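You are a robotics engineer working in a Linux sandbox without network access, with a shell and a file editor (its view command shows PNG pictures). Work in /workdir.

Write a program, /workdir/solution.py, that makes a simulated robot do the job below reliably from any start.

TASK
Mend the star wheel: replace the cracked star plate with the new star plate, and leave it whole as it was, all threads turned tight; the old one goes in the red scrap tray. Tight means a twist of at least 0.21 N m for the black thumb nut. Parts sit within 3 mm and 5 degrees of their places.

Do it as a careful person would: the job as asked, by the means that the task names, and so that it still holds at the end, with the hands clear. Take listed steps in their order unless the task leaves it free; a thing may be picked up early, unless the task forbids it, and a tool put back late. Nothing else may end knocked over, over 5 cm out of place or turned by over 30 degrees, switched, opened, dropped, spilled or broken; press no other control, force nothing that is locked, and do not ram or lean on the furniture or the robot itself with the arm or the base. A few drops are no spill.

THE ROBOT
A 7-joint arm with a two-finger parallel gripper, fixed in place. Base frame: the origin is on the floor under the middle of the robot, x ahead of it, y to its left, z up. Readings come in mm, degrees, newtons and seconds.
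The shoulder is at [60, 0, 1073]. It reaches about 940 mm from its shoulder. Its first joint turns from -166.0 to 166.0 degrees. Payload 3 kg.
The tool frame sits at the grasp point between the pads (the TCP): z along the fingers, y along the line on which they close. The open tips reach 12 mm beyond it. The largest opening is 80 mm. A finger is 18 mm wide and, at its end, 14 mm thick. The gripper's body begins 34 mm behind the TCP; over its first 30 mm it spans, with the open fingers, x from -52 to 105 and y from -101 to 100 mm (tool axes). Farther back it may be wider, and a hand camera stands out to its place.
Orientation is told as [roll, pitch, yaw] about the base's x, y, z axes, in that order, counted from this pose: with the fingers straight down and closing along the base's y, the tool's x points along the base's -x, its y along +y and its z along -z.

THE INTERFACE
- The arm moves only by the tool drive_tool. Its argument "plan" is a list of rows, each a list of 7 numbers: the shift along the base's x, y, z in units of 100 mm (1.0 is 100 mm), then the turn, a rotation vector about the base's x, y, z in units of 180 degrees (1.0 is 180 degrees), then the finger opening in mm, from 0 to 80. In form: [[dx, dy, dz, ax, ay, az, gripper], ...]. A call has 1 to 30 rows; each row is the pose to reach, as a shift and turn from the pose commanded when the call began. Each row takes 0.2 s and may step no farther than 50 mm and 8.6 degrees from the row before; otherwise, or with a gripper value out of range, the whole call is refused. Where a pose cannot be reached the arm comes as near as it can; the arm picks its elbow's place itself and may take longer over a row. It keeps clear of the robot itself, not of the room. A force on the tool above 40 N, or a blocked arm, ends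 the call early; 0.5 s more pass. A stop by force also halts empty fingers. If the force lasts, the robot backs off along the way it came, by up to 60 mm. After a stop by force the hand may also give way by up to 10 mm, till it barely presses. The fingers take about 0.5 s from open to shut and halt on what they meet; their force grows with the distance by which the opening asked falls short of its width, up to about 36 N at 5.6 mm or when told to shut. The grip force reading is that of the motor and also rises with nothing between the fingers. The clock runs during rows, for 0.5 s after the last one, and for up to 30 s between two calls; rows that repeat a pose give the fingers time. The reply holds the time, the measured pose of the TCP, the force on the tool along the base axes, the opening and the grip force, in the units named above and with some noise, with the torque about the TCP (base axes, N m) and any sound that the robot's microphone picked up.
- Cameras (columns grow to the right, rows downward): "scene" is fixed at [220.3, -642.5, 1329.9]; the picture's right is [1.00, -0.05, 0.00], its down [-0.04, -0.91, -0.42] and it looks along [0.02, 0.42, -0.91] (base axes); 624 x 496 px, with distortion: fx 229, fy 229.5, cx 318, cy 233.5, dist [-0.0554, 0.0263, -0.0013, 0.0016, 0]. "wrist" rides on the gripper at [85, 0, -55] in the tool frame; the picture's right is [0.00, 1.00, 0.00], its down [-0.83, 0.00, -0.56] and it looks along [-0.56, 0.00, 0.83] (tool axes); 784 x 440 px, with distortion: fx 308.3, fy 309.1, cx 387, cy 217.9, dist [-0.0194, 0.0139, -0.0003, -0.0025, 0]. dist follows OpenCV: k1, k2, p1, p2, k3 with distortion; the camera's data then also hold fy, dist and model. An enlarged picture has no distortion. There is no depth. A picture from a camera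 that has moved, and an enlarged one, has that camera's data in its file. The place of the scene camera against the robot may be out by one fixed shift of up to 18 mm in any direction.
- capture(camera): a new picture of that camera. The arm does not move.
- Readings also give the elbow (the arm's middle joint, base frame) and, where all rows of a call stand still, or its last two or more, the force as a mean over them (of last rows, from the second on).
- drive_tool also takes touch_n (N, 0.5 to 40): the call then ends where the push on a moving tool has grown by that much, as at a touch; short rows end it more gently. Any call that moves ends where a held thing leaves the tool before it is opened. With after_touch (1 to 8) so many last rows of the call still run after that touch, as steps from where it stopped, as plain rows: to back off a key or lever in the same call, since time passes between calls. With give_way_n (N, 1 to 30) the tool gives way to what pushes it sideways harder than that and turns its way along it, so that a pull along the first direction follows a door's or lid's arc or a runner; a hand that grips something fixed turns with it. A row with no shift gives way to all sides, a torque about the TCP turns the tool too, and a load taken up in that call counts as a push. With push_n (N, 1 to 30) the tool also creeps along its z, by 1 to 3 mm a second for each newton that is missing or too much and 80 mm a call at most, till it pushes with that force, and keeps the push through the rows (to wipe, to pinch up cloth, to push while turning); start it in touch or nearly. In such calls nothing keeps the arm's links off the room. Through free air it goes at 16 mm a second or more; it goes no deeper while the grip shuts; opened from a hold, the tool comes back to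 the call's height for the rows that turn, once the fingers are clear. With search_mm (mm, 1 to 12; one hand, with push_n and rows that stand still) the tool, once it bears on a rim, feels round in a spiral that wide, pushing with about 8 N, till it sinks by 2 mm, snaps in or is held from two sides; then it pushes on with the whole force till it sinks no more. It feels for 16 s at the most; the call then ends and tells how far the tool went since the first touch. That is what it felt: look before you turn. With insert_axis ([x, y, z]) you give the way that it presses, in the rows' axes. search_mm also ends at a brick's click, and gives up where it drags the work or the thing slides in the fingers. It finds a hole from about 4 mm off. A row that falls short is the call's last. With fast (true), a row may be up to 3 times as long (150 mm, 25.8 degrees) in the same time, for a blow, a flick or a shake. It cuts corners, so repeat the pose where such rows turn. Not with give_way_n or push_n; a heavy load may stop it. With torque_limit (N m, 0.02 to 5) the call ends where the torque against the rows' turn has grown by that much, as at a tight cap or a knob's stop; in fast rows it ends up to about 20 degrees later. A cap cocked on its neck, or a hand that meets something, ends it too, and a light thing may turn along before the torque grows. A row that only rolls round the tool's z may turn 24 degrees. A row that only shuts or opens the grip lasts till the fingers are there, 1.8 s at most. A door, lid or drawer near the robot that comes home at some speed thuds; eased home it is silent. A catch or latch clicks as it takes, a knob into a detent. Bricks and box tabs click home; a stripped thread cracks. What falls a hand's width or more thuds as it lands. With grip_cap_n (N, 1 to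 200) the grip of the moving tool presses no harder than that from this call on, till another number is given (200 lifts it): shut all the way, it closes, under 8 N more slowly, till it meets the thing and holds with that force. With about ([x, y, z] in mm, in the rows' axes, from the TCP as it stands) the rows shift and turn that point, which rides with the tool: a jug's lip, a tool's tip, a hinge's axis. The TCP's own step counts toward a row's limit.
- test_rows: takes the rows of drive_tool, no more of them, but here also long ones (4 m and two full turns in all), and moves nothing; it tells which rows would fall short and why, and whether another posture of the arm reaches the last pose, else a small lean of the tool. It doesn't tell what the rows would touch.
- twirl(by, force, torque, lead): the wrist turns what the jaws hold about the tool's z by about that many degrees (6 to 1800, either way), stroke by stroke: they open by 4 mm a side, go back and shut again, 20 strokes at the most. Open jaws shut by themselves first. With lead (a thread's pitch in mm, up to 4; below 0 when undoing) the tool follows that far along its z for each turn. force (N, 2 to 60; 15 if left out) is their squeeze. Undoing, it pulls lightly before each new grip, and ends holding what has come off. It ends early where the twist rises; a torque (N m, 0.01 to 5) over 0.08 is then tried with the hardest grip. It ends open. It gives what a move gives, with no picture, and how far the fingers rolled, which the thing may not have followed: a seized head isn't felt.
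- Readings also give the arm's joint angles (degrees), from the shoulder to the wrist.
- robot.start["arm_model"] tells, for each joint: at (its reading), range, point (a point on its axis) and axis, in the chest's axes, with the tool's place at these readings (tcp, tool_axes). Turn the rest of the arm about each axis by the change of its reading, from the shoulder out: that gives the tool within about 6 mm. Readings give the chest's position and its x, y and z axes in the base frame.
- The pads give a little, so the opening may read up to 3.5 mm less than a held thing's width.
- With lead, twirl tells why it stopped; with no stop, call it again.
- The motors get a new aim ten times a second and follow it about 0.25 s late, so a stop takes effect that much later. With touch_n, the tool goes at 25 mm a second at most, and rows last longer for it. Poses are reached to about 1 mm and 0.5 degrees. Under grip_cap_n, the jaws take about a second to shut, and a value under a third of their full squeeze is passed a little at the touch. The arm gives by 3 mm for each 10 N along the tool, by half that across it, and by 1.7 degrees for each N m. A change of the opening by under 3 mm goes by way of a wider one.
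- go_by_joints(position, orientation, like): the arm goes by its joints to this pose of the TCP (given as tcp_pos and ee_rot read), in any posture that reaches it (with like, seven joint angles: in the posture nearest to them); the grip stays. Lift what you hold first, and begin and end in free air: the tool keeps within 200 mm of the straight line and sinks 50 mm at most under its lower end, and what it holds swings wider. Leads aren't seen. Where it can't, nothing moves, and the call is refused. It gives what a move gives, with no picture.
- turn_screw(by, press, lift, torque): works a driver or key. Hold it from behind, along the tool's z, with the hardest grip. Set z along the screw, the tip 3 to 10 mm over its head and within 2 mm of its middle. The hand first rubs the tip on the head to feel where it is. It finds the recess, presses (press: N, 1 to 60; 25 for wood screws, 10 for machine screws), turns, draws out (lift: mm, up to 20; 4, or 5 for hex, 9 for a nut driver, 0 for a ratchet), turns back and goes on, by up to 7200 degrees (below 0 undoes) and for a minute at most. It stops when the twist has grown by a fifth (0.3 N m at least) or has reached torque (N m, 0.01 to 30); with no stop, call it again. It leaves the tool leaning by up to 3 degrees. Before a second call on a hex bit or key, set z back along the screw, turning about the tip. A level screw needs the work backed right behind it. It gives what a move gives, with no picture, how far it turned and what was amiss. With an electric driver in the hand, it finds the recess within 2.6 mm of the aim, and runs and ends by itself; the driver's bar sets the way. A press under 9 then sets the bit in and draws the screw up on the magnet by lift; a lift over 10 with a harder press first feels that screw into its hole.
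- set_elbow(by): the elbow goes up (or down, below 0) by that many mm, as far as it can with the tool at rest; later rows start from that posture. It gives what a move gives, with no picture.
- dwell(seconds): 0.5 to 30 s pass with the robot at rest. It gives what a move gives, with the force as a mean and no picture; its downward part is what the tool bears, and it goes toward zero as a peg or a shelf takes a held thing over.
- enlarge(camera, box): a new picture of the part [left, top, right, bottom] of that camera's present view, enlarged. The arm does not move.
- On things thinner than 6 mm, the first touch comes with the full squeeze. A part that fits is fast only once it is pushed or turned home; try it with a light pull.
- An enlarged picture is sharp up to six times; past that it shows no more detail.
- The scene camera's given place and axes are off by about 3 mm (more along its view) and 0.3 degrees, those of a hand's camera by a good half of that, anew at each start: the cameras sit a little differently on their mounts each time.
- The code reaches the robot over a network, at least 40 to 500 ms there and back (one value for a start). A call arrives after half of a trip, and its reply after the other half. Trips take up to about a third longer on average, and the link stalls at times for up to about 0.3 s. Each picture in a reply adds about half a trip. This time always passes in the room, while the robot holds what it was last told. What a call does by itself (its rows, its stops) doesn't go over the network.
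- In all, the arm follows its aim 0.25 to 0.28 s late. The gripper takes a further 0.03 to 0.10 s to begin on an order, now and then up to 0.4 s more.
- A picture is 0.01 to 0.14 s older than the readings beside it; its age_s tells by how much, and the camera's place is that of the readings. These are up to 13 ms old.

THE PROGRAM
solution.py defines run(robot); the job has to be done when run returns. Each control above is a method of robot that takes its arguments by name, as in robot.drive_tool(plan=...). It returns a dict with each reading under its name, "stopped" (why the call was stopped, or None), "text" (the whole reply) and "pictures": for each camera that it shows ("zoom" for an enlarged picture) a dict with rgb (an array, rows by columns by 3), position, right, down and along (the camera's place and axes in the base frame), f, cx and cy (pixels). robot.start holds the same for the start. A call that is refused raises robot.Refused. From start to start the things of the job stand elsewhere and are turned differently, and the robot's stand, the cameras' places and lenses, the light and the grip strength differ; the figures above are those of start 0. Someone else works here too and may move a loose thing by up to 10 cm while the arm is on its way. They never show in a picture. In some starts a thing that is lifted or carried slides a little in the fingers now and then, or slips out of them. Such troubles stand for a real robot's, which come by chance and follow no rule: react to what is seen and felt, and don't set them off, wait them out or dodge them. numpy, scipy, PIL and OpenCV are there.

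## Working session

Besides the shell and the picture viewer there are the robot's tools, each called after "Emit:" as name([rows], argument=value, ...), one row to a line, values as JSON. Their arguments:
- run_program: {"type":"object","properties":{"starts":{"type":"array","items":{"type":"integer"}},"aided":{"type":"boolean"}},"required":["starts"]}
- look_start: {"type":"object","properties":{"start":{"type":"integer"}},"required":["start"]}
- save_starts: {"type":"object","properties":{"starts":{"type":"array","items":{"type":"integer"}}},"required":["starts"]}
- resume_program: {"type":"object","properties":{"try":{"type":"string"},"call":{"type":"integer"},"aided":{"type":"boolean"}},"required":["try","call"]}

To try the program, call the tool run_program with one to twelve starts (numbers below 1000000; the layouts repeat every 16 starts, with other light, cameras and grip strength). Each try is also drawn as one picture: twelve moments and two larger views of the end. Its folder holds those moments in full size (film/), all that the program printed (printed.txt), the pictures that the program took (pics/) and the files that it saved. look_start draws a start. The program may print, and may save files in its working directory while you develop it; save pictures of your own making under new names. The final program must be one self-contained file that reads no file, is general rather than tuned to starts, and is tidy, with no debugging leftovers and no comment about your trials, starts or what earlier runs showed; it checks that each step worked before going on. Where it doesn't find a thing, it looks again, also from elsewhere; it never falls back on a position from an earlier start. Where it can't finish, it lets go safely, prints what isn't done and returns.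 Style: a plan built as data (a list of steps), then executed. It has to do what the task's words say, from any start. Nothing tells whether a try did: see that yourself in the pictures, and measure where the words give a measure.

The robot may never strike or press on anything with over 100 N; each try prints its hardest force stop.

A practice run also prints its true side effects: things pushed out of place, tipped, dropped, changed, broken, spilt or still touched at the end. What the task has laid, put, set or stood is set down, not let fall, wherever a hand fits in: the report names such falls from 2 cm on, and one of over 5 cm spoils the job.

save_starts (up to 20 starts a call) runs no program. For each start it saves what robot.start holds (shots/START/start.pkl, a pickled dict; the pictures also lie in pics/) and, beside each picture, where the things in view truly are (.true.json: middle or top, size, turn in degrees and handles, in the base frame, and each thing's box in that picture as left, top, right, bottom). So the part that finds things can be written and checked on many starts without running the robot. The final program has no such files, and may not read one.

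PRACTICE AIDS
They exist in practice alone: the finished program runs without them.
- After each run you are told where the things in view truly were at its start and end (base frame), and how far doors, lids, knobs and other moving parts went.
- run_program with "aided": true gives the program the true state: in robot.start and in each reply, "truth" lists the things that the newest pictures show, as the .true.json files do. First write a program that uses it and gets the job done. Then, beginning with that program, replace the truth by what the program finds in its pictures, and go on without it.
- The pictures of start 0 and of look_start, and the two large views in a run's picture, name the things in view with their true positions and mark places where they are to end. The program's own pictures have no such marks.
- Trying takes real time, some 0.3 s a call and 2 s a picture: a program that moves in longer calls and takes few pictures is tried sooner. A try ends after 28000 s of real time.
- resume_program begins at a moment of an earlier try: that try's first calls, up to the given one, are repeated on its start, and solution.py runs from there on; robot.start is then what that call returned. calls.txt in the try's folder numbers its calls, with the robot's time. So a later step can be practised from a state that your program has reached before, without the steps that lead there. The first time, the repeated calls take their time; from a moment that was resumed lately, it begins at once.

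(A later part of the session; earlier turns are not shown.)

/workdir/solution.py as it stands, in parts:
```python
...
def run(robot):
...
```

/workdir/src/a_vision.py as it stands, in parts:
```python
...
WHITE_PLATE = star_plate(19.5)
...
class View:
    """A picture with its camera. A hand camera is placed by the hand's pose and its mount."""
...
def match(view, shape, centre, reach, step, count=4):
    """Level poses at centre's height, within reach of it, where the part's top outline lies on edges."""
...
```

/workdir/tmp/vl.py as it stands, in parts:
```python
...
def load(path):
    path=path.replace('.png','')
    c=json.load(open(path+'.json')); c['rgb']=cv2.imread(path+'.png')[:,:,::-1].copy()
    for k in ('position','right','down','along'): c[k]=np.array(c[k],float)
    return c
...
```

```bash
cat /tmp/bash_jobs.1000/3593671cc043/stdout; cat /tmp/bash_jobs.1000/3593671cc043/rc; kill -- -$(cat /tmp/bash_jobs.1000/3593671cc043/pid); cd /workdir; ls . src tmp; cat src/a_vision.py
```

```text
0 | W 0.70 [-11  11   0] 0.76 [0.34 0.34 0.33] bad 0.47 | G 0.61 [-11  12   1] 0.77 [0.24 0.47 0.29] bad 0.51 | T 0.98 [ -9  11 -16] 1.00 [0.49 0.26 0.25] bad 0.96 44.0
1 | W 0.69 [  7 -15   0] 0.84 [0.36 0.34 0.3 ] bad 0.48 | G 0.62 [  8 -15  -4] 0.96 [0.28 0.44 0.28] bad 0.58 | T 0.98 [ 10 -18  -5] 1.00 [0.55 0.24 0.21] bad 0.69 41.1
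2 | W 0.73 [-4 18  6] 0.82 [0.34 0.33 0.32] bad 0.48 | G 0.64 [-3 18  2] 0.91 [0.27 0.44 0.3 ] bad 0.55 | T 0.97 [-4 16  6] 0.99 [0.54 0.24 0.23] bad 0.80 38.5
3 | W 0.65 [ 4 -6  3] 0.77 [0.36 0.34 0.3 ] bad 0.55 | G 0.69 [ 5 -8 -2] 0.92 [0.25 0.49 0.27] bad 0.45 | T 0.95 [ 14  -8 -11] 0.98 [0.63 0.2  0.16] bad 0.64 41.6
4 | W 0.71 [-9  3  2] 0.88 [0.34 0.34 0.32] bad 0.47 | G 0.63 [-7  5 -3] 0.98 [0.27 0.44 0.29] bad 0.56 | T 0.98 [-10  -1  -2] 1.00 [0.53 0.25 0.22] bad 0.67 39.3
5 | W 0.76 [16 -1 -2] 0.94 [0.34 0.34 0.32] bad 0.49 | G 0.66 [14  0 -3] 0.86 [0.25 0.46 0.29] bad 0.60 | T 0.95 [ 21  -3 -11] 0.97 [0.54 0.24 0.22] bad 0.70 38.4
6 | W 0.62 [11  7  4] 0.83 [0.36 0.34 0.29] bad 0.55 | G 0.72 [14  7  1] 0.96 [0.25 0.49 0.26] bad 0.41 | T 0.97 [18  3 -7] 1.00 [0.62 0.21 0.17] bad 0.87 40.1
7 | W 0.53 [ 9 -7  3] 0.84 [0.33 0.34 0.33] bad 0.49 | G 0.57 [12 -5 -3] 0.80 [0.22 0.49 0.29] bad 0.43 | T 0.96 [10 -7 -4] 0.99 [0.61 0.21 0.18] bad 0.84 36.3
8 | W 0.72 [7 6 3] 0.85 [0.37 0.34 0.29] bad 0.52 | G 0.67 [ 9  6 -4] 1.00 [0.26 0.49 0.25] bad 0.49 | T 0.78 [13  1 -9] 0.80 [0.58 0.24 0.18] bad 0.60 37.0
9 | W 0.77 [-5  7 -1] 0.84 [0.34 0.33 0.33] bad 0.44 | G 0.61 [-4  7 -3] 0.98 [0.27 0.42 0.31] bad 0.61 | T 0.98 [  2   0 -13] 1.00 [0.52 0.25 0.24] bad 0.62 35.9
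10 | W 0.75 [-6 19 11] 0.89 [0.36 0.34 0.3 ] bad 0.53 | G 0.71 [-6 18 10] 0.95 [0.25 0.49 0.26] bad 0.52 | T 0.97 [-1 16 -2] 0.84 [0.61 0.21 0.17] bad 0.87 38.7
11 | W 0.69 [14 -2  6] 0.82 [0.34 0.34 0.32] bad 0.48 | G 0.65 [13 -3  5] 0.89 [0.24 0.47 0.29] bad 0.51 | T 0.95 [ 53 -14 -47] 0.82 [0.55 0.23 0.21] bad 0.65 38.7
12 | W 0.69 [11 -1  1] 0.84 [0.34 0.33 0.33] bad 0.48 | G 0.68 [12  0  0] 0.86 [0.24 0.46 0.3 ] bad 0.51 | T 0.96 [ 48 -16 -52] 0.96 [0.55 0.23 0.22] bad 0.70 38.0
13 | W 0.75 [17  0  0] 0.81 [0.31 0.34 0.35] bad 0.47 | G 0.65 [18 -1 -1] 1.00 [0.25 0.42 0.33] bad 0.56 | T 0.97 [24 -3 -7] 0.98 [0.49 0.26 0.26] bad 0.77 38.1
14 | W 0.49 [-12   1  11] 0.77 [0.35 0.33 0.31] bad 0.50 | G 0.56 [-8  4 11] 0.82 [0.24 0.47 0.28] bad 0.41 | T 0.93 [-40   0   8] 0.71 [0.61 0.21 0.18] bad 0.67 37.5
15 | W 0.70 [ -3 -17  -2] 0.85 [0.34 0.34 0.32] bad 0.55 | G 0.73 [  0 -16  -6] 0.99 [0.23 0.48 0.29] bad 0.45 | T 0.96 [  3 -23 -14] 1.00 [0.58 0.22 0.2 ] bad 0.56 31.8
0
.:
pics
runs
shots
solution.py
src
start0
tmp

src:
a_vision.py

tmp:
a.png
b.png
base.py
dev.py
f1.py
f2.py
f3.py
f4.py
m.png
mont.py
ov.py
ov0.png
ov1.png
ovw.png
r1.py
r2.py
vl.py
"""Mend the star wheel: strip it, scrap the cracked plate, and build it up again on the new one.

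Lengths are in mm, angles in degrees and forces in newtons, all in the base frame.
"""
from dataclasses import dataclass

import cv2
import numpy as np
from scipy.spatial.transform import Rotation as Rot

# ---------------------------------------------------------------- geometry

UP = np.array([0.0, 0.0, 1.0])


def unit(v):
    return v / np.linalg.norm(v, axis=-1, keepdims=True)


def about_z(degrees):
    return Rot.from_euler("z", degrees, degrees=True)


def about_y(degrees):
    return Rot.from_euler("y", degrees, degrees=True)


def heading(degrees):
    a = np.radians(degrees)
    return np.stack([np.cos(a), np.sin(a), 0 * a], -1)


def bearing(v):
    return np.degrees(np.arctan2(v[1], v[0]))


def wrap(degrees, period=360):
    return (degrees + period / 2) % period - period / 2


def apart(a, b):
    """Distance as seen from above."""
    return np.linalg.norm((np.asarray(a) - b)[..., :2], axis=-1)


def at_height(p, z):
    return np.array([p[0], p[1], z], float)


class Pose:
    """A place and a turn. A part's origin is the middle of its top face."""

    def __init__(self, p=(0, 0, 0), R=None):
        self.p = np.array(p, float)
        self.R = Rot.identity() if R is None else R

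    def __mul__(self, other):
        return Pose(self.apply(other.p), self.R * other.R)

    def apply(self, points):
        return np.asarray(points, float) @ self.R.as_matrix().T + self.p

    def inv(self):
        return Pose(-self.R.inv().apply(self.p), self.R.inv())

    def raised(self, by):
        return Pose(self.p + by * UP, self.R)

    def nudged(self, d):
        """Shifted by d[:3] and turned about its own origin by the rotation vector d[3:]."""
        return Pose(self.p + d[:3], Rot.from_rotvec(d[3:], degrees=True) * self.R)

    @property
    def yaw(self):
        return bearing(self.R.apply([1, 0, 0]))

    @property
    def tilt(self):
        return np.degrees(np.arccos(np.clip(self.R.apply(UP)[2], -1, 1)))


def level(p, yaw):
    return Pose(p, about_z(yaw))


# ---------------------------------------------------------------- the parts' shapes

class Shape:
    """A disc with round cuts (x, y, radius); it looks the same every period degrees, or all round."""

    def __init__(self, radius, height, cuts, period=None, spacing=1.0):
        self.radius, self.height, self.cuts, self.period = radius, height, cuts, period
        points, normals = [], []
        for x, y, r, outward in [(0, 0, radius, 1)] + [(*cut, -1) for cut in cuts]:
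            n = heading(np.linspace(0, 360, max(24, int(2 * np.pi * r / spacing)), endpoint=False))
            p = np.array([x, y, 0]) + r * n
            real = self.solid(p - 0.5 * outward * n)
            points.append(p[real])
            normals.append(outward * n[real])
        self.points, self.normals = np.vstack(points), np.vstack(normals)

    def solid(self, p):
        inside = np.hypot(p[..., 0], p[..., 1]) < self.radius
        for x, y, r in self.cuts:
            inside &= np.hypot(p[..., 0] - x, p[..., 1] - y) > r
        return inside

    def edges(self, eye):
        """Points and directions of the edges that an eye, given in the part's frame, sees."""
        along = np.cross(UP, self.normals)
        foot = self.points - self.height * UP
        sight = eye - foot
        shown = (sight * self.normals).sum(1) > 0.15 * np.linalg.norm(sight, axis=1)
        for share in (0.1, 0.3, 0.65, 1.0):
            shown &= ~self.solid(foot + sight * share * self.height / np.maximum(sight[:, 2:], 1e-3))
        points, directions = [self.points, foot[shown]], [along, along[shown]]
        distance = np.hypot(eye[0], eye[1])
        if self.period is None and distance > 1.5 * self.radius:
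            depths = -np.arange(1.0, self.height)[:, None] * UP
            for side in (-1, 1):
                angle = bearing(eye) + side * np.degrees(np.arccos(self.radius / distance))
                points.append(self.radius * heading(angle) + depths)
                directions.append(np.tile(UP, (len(depths), 1)))
        return np.vstack(points), np.vstack(directions)


class Square(Shape):
    """The rim of a square tray."""

    def __init__(self, side, height):
        self.radius, self.height, self.period = side / 2, height, 90
        run = np.arange(10 - side / 2, side / 2 - 9, 4.0)[:, None]
        self.points = np.vstack([side / 2 * heading(a) + run * heading(a + 90) for a in (0, 90, 180, 270)])
        self.normals = np.repeat(heading(np.array([0, 90, 180, 270])), len(run), axis=0)

    def solid(self, p):
        return np.abs(p[..., :2]).max(-1) < self.radius


STUDS = 37.0 * heading(np.array([0, 120, 240]))


def star_plate(pocket):
    cuts = [(x, y, pocket) for x, y, _ in 78.2 * heading(np.arange(30, 360, 60))]
    cuts += [(x, y, 4.75) for x, y, _ in STUDS] + [(0, 0, 15.75)]
    return Shape(86.0, 10.0, cuts, period=120, spacing=2.0)


WHITE_PLATE = star_plate(19.5)
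GREEN_PLATE = star_plate(24.5)
NUT = Shape(14.0, 16.0, [(0, 0, 5.0)])
SPACER = Shape(9.0, 40.0, [(0, 0, 4.75)])
TRAY = Square(220.0, 28.0)


# ---------------------------------------------------------------- seeing

class View:
    """A picture with its camera. A hand camera is placed by the hand's pose and its mount."""

    def __init__(self, picture, hand=None, mount=None, hidden=()):
        self.rgb = cv2.GaussianBlur(picture["rgb"].astype(np.float32), (0, 0), 0.6)
        self.focal = np.array([picture["f"], picture.get("fy") or picture["f"]])
        self.centre = np.array([picture["cx"], picture["cy"]])
        self.dist = np.zeros(5) if picture.get("dist") is None else np.array(picture["dist"], float)
        self.hand = hand
        self.pose = self.given_pose(picture) if hand is None else hand * mount
        self.usable = np.zeros(self.rgb.shape[:2], np.uint8)
        self.usable[4:-4, 4:-4] = 1
        for corners in hidden:
            cv2.fillConvexPoly(self.usable, cv2.convexHull(self.project(corners).astype(np.int32)), 0)

    @staticmethod
    def given_pose(picture):
        axes = np.array([picture[k] for k in ("right", "down", "along")], float)
        return Pose(picture["position"], Rot.from_matrix(axes.T))

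    def project(self, points):
        q = self.pose.inv().apply(points)
        depth = np.maximum(q[..., 2], 1e-3)
        x, y = np.clip(q[..., 0] / depth, -3, 3), np.clip(q[..., 1] / depth, -3, 3)
        k1, k2, p1, p2, k3 = self.dist
        r2 = np.minimum(x * x + y * y, 4)
        g = 1 + r2 * (k1 + r2 * (k2 + r2 * k3))
        bent = [x * g + 2 * p1 * x * y + p2 * (r2 + 2 * x * x), y * g + p1 * (r2 + 2 * y * y) + 2 * p2 * x * y]
        return np.stack(bent, -1) * self.focal + self.centre

    def sample(self, pixels, image=None, how=cv2.INTER_LINEAR):
        grid = np.asarray(pixels, np.float32).reshape(-1, pixels.shape[-2], 2)
        found = cv2.remap(self.rgb if image is None else image, grid, None, how, borderMode=cv2.BORDER_REPLICATE)
        return found.reshape(pixels.shape[:-1] + found.shape[2:])

    def shows(self, pixels):
        return self.sample(pixels, self.usable, cv2.INTER_NEAREST) > 0

    def colour(self, points):
        """The median colour at those of the points that show."""
        pixels = self.project(points)
        shown = self.shows(pixels)
        return np.median(self.sample(pixels)[shown], 0) + 1 if shown.any() else np.full(3, np.nan)

    def edge_map(self, centre, half, step):
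        """A level grid round centre, the edges on it (doubled angle, as complex numbers), and where it shows."""
        span = np.arange(-int(half / step), int(half / step) + 1) * step
        grid = centre + np.stack(np.meshgrid(span, span, [0.0]), -1)[:, :, 0]
        pixels = self.project(grid)
        image = np.log(self.sample(pixels) + 12)
        slope = (cv2.Sobel(image, cv2.CV_32F, 1, 0) + 1j * cv2.Sobel(image, cv2.CV_32F, 0, 1)) / 8
        shown = cv2.erode(self.shows(pixels).astype(np.uint8), np.ones((3, 3), np.uint8)) > 0
        return grid, shown * (slope ** 2).mean(2) / ((np.abs(slope) ** 2).mean(2) + 0.02 ** 2), shown


def match(view, shape, centre, reach, step, count=4):
    """Level poses at centre's height, within reach of it, where the part's top outline lies on edges."""
    grid, edges, _ = view.edge_map(centre, reach + 1.5 * shape.radius, step)
    image = np.dstack([edges.real, edges.imag]).astype(np.float32)
    size = int(np.linalg.norm(shape.points, axis=1).max() / step) + 2
    yaws = [0.0] if shape.period is None else np.arange(0, 60 if shape.period == 120 else shape.period, 5.0)
    scores = []
    for yaw in yaws:
        cells = np.round(about_z(yaw).apply(shape.points) / step).astype(int) + size
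        normals = about_z(yaw).apply(shape.normals)
        doubled = (normals[:, 0] + 1j * normals[:, 1]) ** 2 / len(normals)
        template = np.zeros((2 * size + 1, 2 * size + 1, 2), np.float32)
        np.add.at(template, (cells[:, 1], cells[:, 0]), np.stack([doubled.real, doubled.imag], 1))
        scores.append(cv2.matchTemplate(image, template, cv2.TM_CCORR))
    grid = grid[size:-size, size:-size]
    best, which = np.max(scores, 0) * (apart(grid, centre) <= reach), np.argmax(scores, 0)
    found = []
    for _ in range(count):
        cell = np.unravel_index(best.argmax(), best.shape)
        if best[cell] < 0.15:
            break
        found.append((float(best[cell]), level(grid[cell], yaws[which[cell]])))
        best[apart(grid, grid[cell]) < shape.radius] = 0
    return found


def trace(view, shape, pose, reach):
    """For the part's edge points: the nearest clear edge in the picture, within reach pixels."""
    points, directions = shape.edges(pose.inv().apply(view.pose.p))
    pixels = view.project(pose.apply(points))
    keep = view.shows(pixels)
    if keep.sum() < 10:
        return None
    points, pixels = points[keep], pixels[keep]
    along = unit(view.project(pose.apply(points + 0.1 * directions[keep])) - pixels + 1e-9)
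    across = along[:, ::-1] * [1, -1]
    steps = np.arange(-reach - 1.5, reach + 1.51, 0.5)
    lines = pixels[:, None] + steps[:, None] * across[:, None]
    colour = sum(view.sample(lines + s * along[:, None], how=cv2.INTER_CUBIC) for s in (-1, 0, 1)) / 3
    rise = np.linalg.norm(colour[:, 2:] - colour[:, :-2], axis=2)
    mid, left, right = rise[:, 1:-1], rise[:, :-2], rise[:, 2:]
    floor = 1.5 + 0.015 * colour.mean((1, 2))[:, None]
    peak = (mid >= left) & (mid > right) & (mid > floor)
    merit = peak * np.sqrt(mid) * np.exp(-0.5 * (steps[2:-2] / (0.6 * reach)) ** 2)
    i, k = np.arange(len(points)), merit.argmax(1)
    bend = np.minimum(left[i, k] - 2 * mid[i, k] + right[i, k], -1e-6)
    offset = steps[2:-2][k] + np.clip(0.25 * (left[i, k] - right[i, k]) / bend, -0.5, 0.5)
    weight = (merit[i, k] > 0) * np.minimum(1, mid[i, k] / (4 * floor[:, 0]))
    return points, pixels + offset[:, None] * across, across, weight


def fit(views, shape, start, slack, reaches=(8, 5, 3, 2, 2), mount=None):
    """Fit a part's pose to the edges in the views; with a mount, fit the hand camera's mount too.

    slack tells how far x, y, z and the turns about them may be off (0 keeps one fixed).
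    Gives the pose, the share of the edge points in view that lie on an edge, and the mount.
    """
    slack = np.r_[slack, [] if mount is None else [2.5, 2.5, 2.5, 0.4, 0.4, 0.4]]
    live = np.flatnonzero(slack)
    prior = 1 / slack[live] ** 2
    x = np.zeros(len(slack))

    def misses(x):
        pose = start.nudged(x[:6])
        if mount is not None:
            for view in views:
                view.pose = view.hand * mount.nudged(x[6:])
        return np.concatenate([((v.project(pose.apply(p)) - goal) * n).sum(1) for v, (p, goal, n, _) in traced])

    for reach in reaches:
        traced = [(v, t) for v in views if (t := trace(v, shape, start.nudged(x[:6]), reach))]
        if not traced:
            return start, 0.0, mount
        strength = np.concatenate([t[3] for _, t in traced])
        miss = misses(x)
        slope = np.stack([(misses(x + 0.01 * np.eye(len(x))[j]) - miss) / 0.01 for j in live], 1)
        step = np.zeros(len(live))
        for width in np.geomspace(reach, max(0.5, reach / 5), 5):
            weighted = slope.T * strength / (1 + ((miss + slope @ step) / width) ** 2) ** 2
            step = -np.linalg.solve(weighted @ slope + np.diag(prior), weighted @ miss + prior * x[live])
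        x[live] += step
        share = np.mean((np.abs(misses(x)) < 1.0) & (strength > 0))
    return start.nudged(x[:6]), float(share), None if mount is None else mount.nudged(x[6:])bash: kill: (-1783) - No such process
```

```bash
cd /workdir; cat tmp/f4.py; echo ------; cat tmp/dev.py; echo ------; cat tmp/base.py; echo -----; cat tmp/mont.py; ps aux | grep python | head
```

```text
exec(open('/workdir/tmp/dev.py').read())
import time
def face(shape):
    g=np.stack(np.meshgrid(np.arange(-110,110,6.),np.arange(-110,110,6.),[0.]),-1).reshape(-1,3); return g[shape.solid(g)]
for s in range(16):
    d=pickle.load(open(f'shots/{s}/start.pkl','rb')); T={t['name']:t for t in json.load(open(f'shots/{s}/pics/000_scene.true.json'))['things']}
    v=View(d['pictures']['scene']); t0=time.time(); line=f'{s}'
    for name,shape,tn,dz in (('W',WHITE_PLATE,'white star plate',5),('G',GREEN_PLATE,'new star plate',5),('T',TRAY,'red scrap tray',24)):
        c=[]
        for z in range(650,1001,30): c+=match(v,shape,np.array([400,0,z]),950,5.0,3)
        c.sort(key=lambda x:-x[0]); tp=np.array(T[tn].get('centre',T[tn].get('top')))+[0,0,dz]
        ok=[x for x in c if np.linalg.norm(np.cross(unit(tp-v.pose.p),x[1].p-tp))<25]; bad=[x for x in c if x not in ok]
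        p,sh,_=fit([v],shape,ok[0][1],[15,15,30,0,0,5],(3,2,2,2))
        col=v.colour(p.apply(face(shape))); cb=v.colour(bad[0][1].apply(face(shape)))
        line+=f' | {name} {ok[0][0]:.2f} {(p.p-tp).round().astype(int)} {sh:.2f} {(col/col.sum()).round(2)} bad {bad[0][0]:.2f}'
    print(line,round(time.time()-t0,1))
------
import sys, json, glob, pickle
exec(open('/workdir/src/a_vision.py').read())
def loadpic(path):
    path=path.replace('.png','')
    c=json.load(open(path+'.json')); c['rgb']=cv2.imread(path+'.png')[:,:,::-1].copy(); return c
def draw(view,items,sc=2,gain=1.0):
    im=cv2.resize(np.clip(view.rgb*gain,0,255).astype(np.uint8),None,fx=sc,fy=sc,interpolation=cv2.INTER_CUBIC)
    u=cv2.resize(view.usable,None,fx=sc,fy=sc,interpolation=cv2.INTER_NEAREST); im[u==0]=im[u==0]*0.7+np.array([0,0,60])
    for shape,pose in items:
        p,_=shape.edges(pose.inv().apply(view.pose.p))
        for q in (view.project(pose.apply(p))+0.5)*sc-0.5:
            cv2.circle(im,tuple(np.round(q*16).astype(int).tolist()),12,(255,0,255),-1,cv2.LINE_AA,4)
    return im[:,:,::-1]
def ps(p): return f"{np.round(p.p,2)} yaw {p.yaw:.2f} tilt {p.tilt:.2f}"
------
import numpy as np, cv2, time
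from scipy.spatial.transform import Rotation as Rot
DOWN=np.diag([-1.,1,-1])
def ori(yaw,pitch=0): return Rot.from_euler('z',yaw,degrees=True)*Rot.from_euler('y',pitch,degrees=True)
class Arm:
    def __init__(s,robot):
        s.r=robot; s.take(robot.start); s.cp=s.p.copy(); s.cR=s.R; s.g=s.w
    def take(s,r):
        s.last=r
        if 'tcp_pos' in r:
            s.p=np.array(r['tcp_pos']); s.R=Rot.from_euler('xyz',r['ee_rot'],degrees=True); s.w=r['gripper_width']
        return r
    def show(s,tag=''):
        r=s.last
        std=('t:','tcp_pos','ee_rot','wrist_','gripper_w','finger_f','joint a','elbow','chest')
        ex=[l for l in r['text'].split('\n') if not l.startswith(std)]
        print(tag,'t',r['t'],r['tcp_pos'],r['ee_rot'],'F',r['wrist_force'],'T',r['wrist_torque'],'w',r['gripper_width'],r['finger_force'],[l[:230] for l in ex if not l.startswith('joints allow')])
    def sync(s): s.cp=s.p.copy(); s.cR=s.R
    def move(s,p=None,R=None,g=None,step=30,hold=0,**kw):
        p=s.cp if p is None else np.array(p,float); R=s.cR if R is None else R
        if g is not None: s.g=g
        d=p-s.cp; rv=(R*s.cR.inv()).as_rotvec(degrees=True)
        n=int(max(1,np.ceil(np.linalg.norm(d)/step),np.ceil(np.linalg.norm(rv)/8)))
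        if n+hold>30:
            s.move(s.cp+d/2,Rot.from_rotvec(rv/2,degrees=True)*s.cR,step=step,**kw)
            if s.last['stopped']: return s.last
            return s.move(p,R,step=step,hold=hold,**kw)
        rows=[[*(d*k/n/100),*(rv*k/n/180),float(min(80,s.g))] for k in range(1,n+1)]
        rows+=[rows[-1]]*hold
        r=s.take(s.r.drive_tool(plan=[[float(x) for x in w] for w in rows],**kw))
        s.cp=p; s.cR=R
        if r['stopped'] or 'push_n' in kw: s.sync()
        return r
    def servo(s,p,R,n=3,tol=0.15):
        p=np.array(p,float); s.move(p,R)
        for i in range(n):
            e=p-s.p; er=R*s.R.inv()
            if np.abs(e).max()<tol and er.magnitude()<0.002: break
            s.move(s.cp+e,er*s.cR)
    def pic(s): return s.r.capture(camera='wrist')
    def yaw(s): return np.degrees(np.arctan2(*(s.cR.apply([1,0,0])[1::-1])))
    def turn_to(s,yaw,p=None):
        d=(yaw-s.yaw()+180)%360-180
        j7=s.last['joint angles'][6]
        d=min((d,d-360,d+360),key=lambda x:abs(j7-x+45))
        y0=s.yaw(); n=int(np.ceil(abs(d)/120)) or 1; p0=s.cp.copy(); p=p0 if p is None else np.array(p,float)
        for k in range(1,n+1): s.move(p0+(p-p0)*k/n,ori(y0+d*k/n))
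def bench(c,yaw):
    a=np.radians(yaw); U=np.array([np.cos(a),np.sin(a),0]); V=np.array([-np.sin(a),np.cos(a),0])
    return lambda u,v,z: np.array([c[0],c[1],0.])+u*U+v*V+[0,0,z]
def tr(r,n): return [(t['centre'],t['yaw'],t['tilt']) for t in r['truth'] if n in t['name'] and 'centre' in t]
FLIP=Rot.from_matrix(DOWN)
NOM=Pose([85,0,-55],Rot.from_matrix(np.array([[0,1,0],[-0.8269,0,-0.5623],[-0.5623,0,0.8269]]).T))
def fingers(T,w):
    out=[]
    for s in (-1,1):
        out.append(T.apply([[x,s*(w/2+y),z] for x in (-10,10) for y in (-1,15.5) for z in (-9,13)]))
        out.append(T.apply([[x,s*(w/2+y),z] for x,y,z in [(a,b,-3) for a in (-10.5,10.5) for b in (8,17)]+[(a,b,-40) for a in (-13,13) for b in (4,29)]]))
    return out
def view(a,m=np.zeros(6)):
    r=a.pic(); pic=dict(r['pictures']['wrist']); T=Pose(a.p,a.R*FLIP); c=T*NOM; M=c.R.as_matrix()
    pic.update(position=c.p,right=M[:,0],down=M[:,1],along=M[:,2])
    return View(pic,m,fingers(T,a.w))
np.set_printoptions(suppress=True,linewidth=200)
def brief(a,tag,B=None,name=None):
    r=a.last; q=Rot.from_euler('z',-45,degrees=True)
    print(tag,'p',(q.apply(a.p-[562.15,562.15,0])).round(1),'rot',r['ee_rot'],'F',q.apply(r.get('mean force',r['wrist_force'])).round(1),'T',q.apply(r['wrist_torque']).round(2),'w',a.w,tr(r,name) if name else '',(r['stopped'] or '')[:70])
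-----
import sys, cv2, numpy as np
out=sys.argv[1]; cols=int(sys.argv[2]); sc=float(sys.argv[3]); fs=sys.argv[4:]
ims=[cv2.imread(f) for f in fs]
h=max(i.shape[0] for i in ims); w=max(i.shape[1] for i in ims)
T=[]
for i,f in zip(ims,fs):
    c=np.zeros((h,w,3),np.uint8); c[:i.shape[0],:i.shape[1]]=i
    c=cv2.resize(c,None,fx=sc,fy=sc,interpolation=cv2.INTER_AREA if sc<1 else cv2.INTER_CUBIC)
    cv2.putText(c,f.split('/')[-1][:-4],(5,18),0,0.55,(0,255,255),1); T.append(c)
while len(T)%cols: T.append(np.zeros_like(T[0]))
cv2.imwrite(out,np.vstack([np.hstack(T[i:i+cols]) for i in range(0,len(T),cols)]))
agent     1935  0.0  0.0   4320  2676 ?        S    20:24   0:00 grep python
```

```bash
cd /workdir; python3 tmp/mont.py tmp/m.png 3 1 shots/{0,1,3,9,14,8}/pics/000_scene.png; cat shots/1/pics/000_scene.true.json | python3 -c "
import json,sys
d=json.load(sys.stdin)
for t in d['things']: print(t)
print([k for k in d])"; ls runs; ls runs/007_start1
```

```text
{'name': 'new star plate', 'centre': [382.0, 764.0, 763.0], 'size': [166.0, 172.0, 10.0], 'yaw': -33.0, 'tilt': 0, 'foot_top_z': [758.0, 768.0], 'box': [192, 347, 271, 435]}
{'name': 'spacer', 'centre': [572.0, 527.0, 806.0], 'size': [18.0, 18.0, 40.0], 'yaw': -45.0, 'tilt': 0, 'foot_top_z': [786.0, 826.0]}
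{'name': 'white star plate', 'centre': [562.0, 562.0, 831.0], 'size': [168.0, 172.0, 10.0], 'yaw': -45.0, 'tilt': 0, 'foot_top_z': [826.0, 836.0], 'box': [182, 235, 254, 303]}
{'name': 'black thumb nut', 'centre': [588.0, 588.0, 844.0], 'size': [28.0, 28.0, 16.0], 'yaw': -45.0, 'tilt': 0, 'foot_top_z': [836.0, 852.0], 'box': [195, 262, 208, 274]}
{'name': 'black thumb nut', 'centre': [526.0, 572.0, 844.0], 'size': [28.0, 28.0, 16.0], 'yaw': -45.0, 'tilt': 0, 'foot_top_z': [836.0, 852.0], 'box': [219, 269, 232, 281]}
{'name': 'black thumb nut', 'centre': [572.0, 527.0, 844.0], 'size': [28.0, 28.0, 16.0], 'yaw': -45.0, 'tilt': 0, 'foot_top_z': [836.0, 852.0], 'box': [217, 245, 229, 257]}
{'name': 'cracked star plate', 'centre': [562.0, 562.0, 781.0], 'size': [166.0, 172.0, 10.0], 'yaw': -45.0, 'tilt': 0, 'foot_top_z': [776.0, 786.0], 'box': [191, 245, 257, 308]}
{'name': 'red scrap tray', 'top': [749.0, 368.0, 744.0], 'size': [214.0, 214.0], 'yaw': -45.0}
['time_s', 'things']
002_start1
003_start13
004_start1
005_start1
006_start1
007_start1
008_start13
008_start2
008_start7
009_start1
010_start1
011_start13
011_start8
calls.txt
film
film.png
pics
printed.txt
solution.py
```

View /workdir/tmp/m.png

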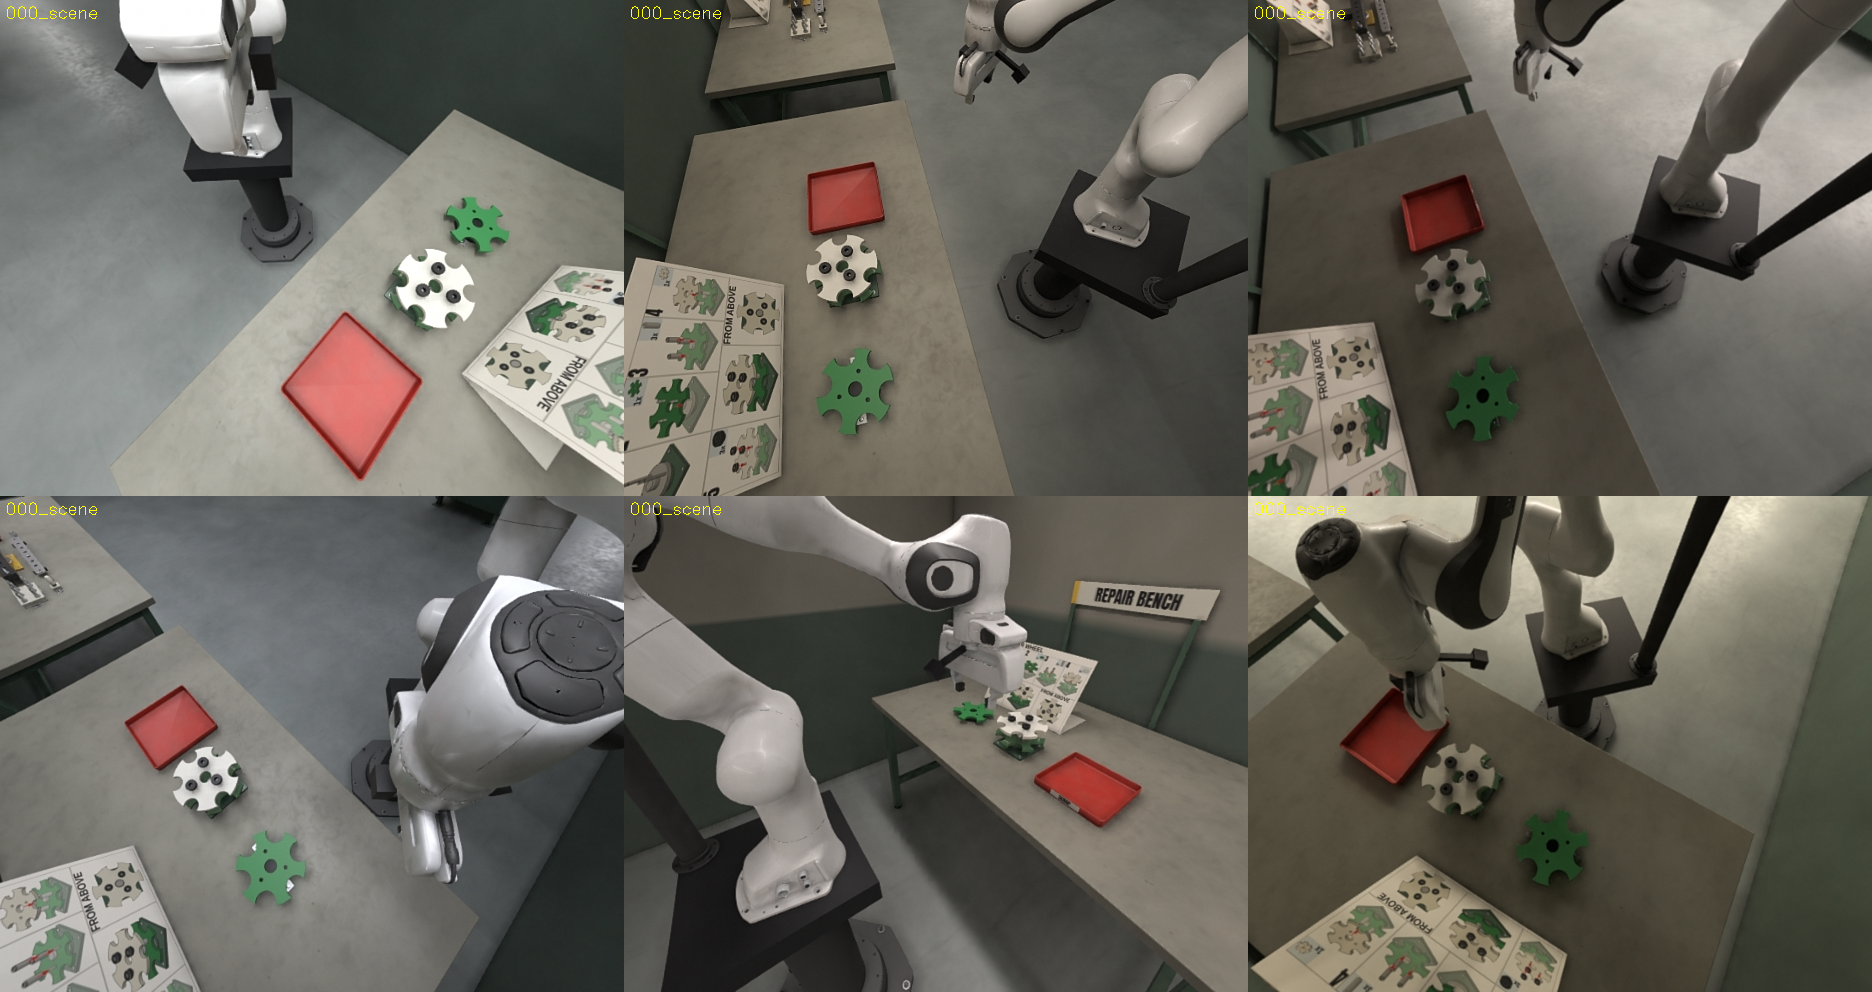

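```bash
cd /workdir; cat > tmp/p1.py <<'E'
exec(open('/workdir/tmp/dev.py').read())
import cProfile,pstats,time
print(cv2.getNumThreads())
d=pickle.load(open('shots/1/start.pkl','rb')); v=View(d['pictures']['scene'])
cProfile.run("for i in range(3): match(v,WHITE_PLATE,np.array([400,0,830]),950,5.0,3)",'/tmp/prof')
pstats.Stats('/tmp/prof').sort_stats('tottime').print_stats(8)
for s in range(16):
    d=pickle.load(open(f'shots/{s}/start.pkl','rb')); T={t['name']:t for t in json.load(open(f'shots/{s}/pics/000_scene.true.json'))['things']}
    print(s,d['tcp_pos'],d['ee_rot'],d['joint angles'],T['white star plate']['centre'],d['pictures']['scene']['position'], d['chest position'])
print(d.keys()); print(d['arm_model']); print(d['pictures']['wrist'].keys())
E
python3 tmp/p1.py
```

```text
2
Mon Dec 21 20:32:16 2026    /tmp/prof

         2510 function calls (2502 primitive calls) in 4.413 seconds

   Ordered by: internal time
   List reduced from 130 to 8 due to restriction <8>

   ncalls  tottime  percall  cumtime  percall filename:lineno(function)
       36    2.111    0.059    2.111    0.059 {matchTemplate}
        3    0.526    0.175    0.933    0.311 <string>:178(project)
       27    0.429    0.016    0.429    0.016 {method 'reduce' of 'numpy.ufunc' objects}
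       12    0.290    0.024    0.290    0.024 {method 'argmax' of 'numpy.ndarray' objects}
        3    0.257    0.086    0.257    0.086 <string>:60(apply)
        9    0.119    0.013    0.119    0.013 {method 'copy' of 'numpy.ndarray' objects}


0 [144.2, -385.9, 1127.4] [0.0, 0.0, 0.0] [-76.1, -29.1, -1.4, 139.3, -0.7, 69.9, -77.1] [491.0, -562.0, 831.0] [ 220.3 -642.5 1329.9] [-0.1, -0.0, 1073.0]
1 [474.9, 62.2, 1042.3] [0.0, 0.0, 0.0] [8.5, -20.2, 0.1, 144.6, 0.0, 55.6, 8.5] [562.0, 562.0, 831.0] [ 224.5  642.7 1490.3] [0.1, -0.1, 1073.0]
2 [376.0, 69.7, 1123.4] [0.0, 0.0, 0.0] [17.2, -43.3, -3.9, 149.6, -2.8, 73.6, 15.1] [562.0, 562.0, 831.0] [ 220.6  640.8 1490.7] [0.1, 0.1, 1073.0]
3 [521.3, 57.3, 1044.0] [0.0, 0.0, 0.0] [6.4, -12.3, 0.6, 136.6, 0.2, 55.7, 6.9] [562.0, 562.0, 831.0] [ 223.   642.4 1490.2] [-0.3, 0.1, 1072.9]
4 [383.4, 297.3, 1124.8] [0.0, 0.0, 0.0] [42.3, -21.0, 0.3, 132.7, 0.1, 68.2, 42.5] [562.0, 562.0, 831.0] [ 229.6  650.3 1491. ] [-0.2, -0.1, 1072.9]
5 [483.3, 206.6, 1035.5] [0.0, 0.0, 0.0] [26.0, -10.6, 0.0, 136.2, 0.0, 54.4, 26.0] [562.0, 562.0, 831.0] [ 231.8  502.8 1492.9] [-0.1, 0.0, 1073.0]
6 [362.1, 413.5, 1132.1] [0.0, 0.0, 0.0] [53.8, -8.4, 0.0, 119.0, 0.0, 69.3, 53.8] [562.0, 562.0, 831.0] [ 224.8  644.9 1489.6] [-0.2, 0.0, 1073.1]
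7 [317.3, -366.8, 1124.6] [0.0, 0.0, 0.0] [-0.7, -29.7, -46.8, 130.3, -22.3, 72.3, -36.4] [491.0, -562.0, 831.0] [ 223.7 -643.3 1329.8] [-0.1, -0.1, 1073.0]
8 [374.1, 308.7, 1029.9] [0.0, 0.0, 0.0] [44.0, -15.5, 0.5, 142.1, 0.2, 53.4, 44.4] [421.0, 421.0, 831.0] [ 218.2  643.2 1489.6] [0.2, 0.1, 1073.0]
9 [289.3, 389.2, 1121.5] [0.0, 0.0, 0.0] [71.2, -18.9, -10.6, 131.0, -3.7, 67.7, 62.5] [704.0, 279.0, 831.0] [ 400.2  491.5 1490.3] [0.1, -0.1, 1073.0]
10 [62.3, 433.1, 1045.7] [0.0, 0.0, 0.0] [65.6, -19.6, 23.2, 141.9, 9.1, 56.6, 82.5] [562.0, 562.0, 831.0] [ 396.5  644.1 1489.5] [0.0, 0.1, 1073.1]
11 [383.8, 309.4, 1100.0] [0.0, 0.0, 0.0] [42.9, -18.5, 0.7, 134.2, 0.2, 64.3, 43.5] [562.0, 562.0, 831.0] [ 226.7  495.2 1330.2] [-0.0, 0.0, 1073.1]
12 [399.7, 273.4, 1039.0] [0.0, 0.0, 0.0] [38.6, -17.0, 0.3, 142.1, 0.1, 54.9, 38.7] [562.0, 562.0, 831.0] [ 220.7  495.3 1328.9] [0.1, -0.0, 1072.9]
13 [392.9, 300.6, 1089.4] [0.0, 0.0, 0.0] [41.1, -17.9, 0.9, 135.2, 0.3, 62.7, 41.8] [421.0, 421.0, 831.0] [ 228.6  644.9 1331.2] [-0.1, -0.1, 1073.0]
14 [427.3, -99.3, 1099.4] [0.0, 0.0, 0.0] [-13.4, -31.0, -1.6, 144.9, -0.9, 66.1, -14.4] [795.0, 50.0, 831.0] [  59.  -487.4 1337. ] [-0.1, 0.1, 1073.4]
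15 [246.6, 368.4, 1038.8] [0.0, 0.0, 0.0] [62.0, -21.2, 1.1, 146.0, 0.5, 55.2, 62.7] [421.0, 421.0, 831.0] [ 217.2  643.5 1489.7] [-0.1, 0.0, 1072.9]
dict_keys(['stopped', 'text', 't', 'tcp_pos', 'ee_rot', 'wrist_force', 'wrist_torque', 'gripper_width', 'finger_force', 'joint angles', 'elbow', 'chest position', 'chest axes', 'pictures', 'arm_model'])
{'at': [61.97, -21.23, 1.1, 146.04, 0.49, 55.18, 62.71], 'range': [[-164.0, 164.0], [-99.0, 99.0], [-164.0, 164.0], [6.0, 174.0], [-164.0, 164.0], [-33.0, 179.0], [-209.0, 119.0]], 'point': [[60.0, 0.0, 0.0], [60.0, 0.0, 0.0], [6.2, -101.0, 294.6], [41.0, -32.4, 324.4], [206.4, 290.0, 172.9], [206.4, 290.0, 172.9], [246.8, 368.2, 65.9]], 'axis': [[0.0, 0.0, 1.0], [-0.8827, 0.47, 0.0], [-0.1702, -0.3196, 0.9322], [-0.891, 0.454, -0.007], [0.3763, 0.7296, -0.571], [-0.8888, 0.4584, 0.0], [0.0, 0.0001, -1.0]], 'slides': [False, False, False, False, False, False, False], 'tcp': [246.8, 368.2, -34.1], 'tool_axes': [[-1.0, -0.0002, 0.0], [-0.0002, 1.0, 0.0001], [0.0, 0.0001, -1.0]]}
dict_keys(['position', 'right', 'down', 'along', 'f', 'cx', 'cy', 'fy', 'dist', 'model', 'age_s', 'rgb'])
```

```bash
cd /workdir; ls runs/006_start1/pics runs/007_start1/pics | head -80; python3 tmp/mont.py tmp/m.png 3 0.8 runs/006_start1/pics/{027,031,074,081}_wrist.png runs/007_start1/pics/{096,102,109,137,144}_wrist.png
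```

```text
runs/006_start1/pics:
000_scene.json
000_scene.png
000_wrist.json
000_wrist.png
002_wrist.json
002_wrist.png
006_wrist.json
006_wrist.png
009_wrist.json
009_wrist.png
011_wrist.json
011_wrist.png
022_wrist.json
022_wrist.png
027_wrist.json
027_wrist.png
031_wrist.json
031_wrist.png
043_wrist.json
043_wrist.png
047_wrist.json
047_wrist.png
051_wrist.json
051_wrist.png
062_wrist.json
062_wrist.png
067_wrist.json
067_wrist.png
071_wrist.json
071_wrist.png
074_wrist.json
074_wrist.png
075_zoom.json
075_zoom.png
077_wrist.json
077_wrist.png
079_wrist.json
079_wrist.png
081_wrist.json
081_wrist.png
083_wrist.json
083_wrist.png

runs/007_start1/pics:
093_wrist.json
093_wrist.png
096_wrist.json
096_wrist.png
097_zoom.json
097_zoom.png
102_wrist.json
102_wrist.png
109_wrist.json
109_wrist.png
115_wrist.json
115_wrist.png
121_wrist.json
121_wrist.png
128_wrist.json
128_wrist.png
134_wrist.json
134_wrist.png
137_wrist.json
137_wrist.png
138_zoom.json
138_zoom.png
140_wrist.json
140_wrist.png
142_wrist.json
142_wrist.png
144_wrist.json
144_wrist.png
146_wrist.json
146_wrist.png
148_wrist.json
148_wrist.png
151_wrist.json
151_wrist.png
153_wrist.json
```

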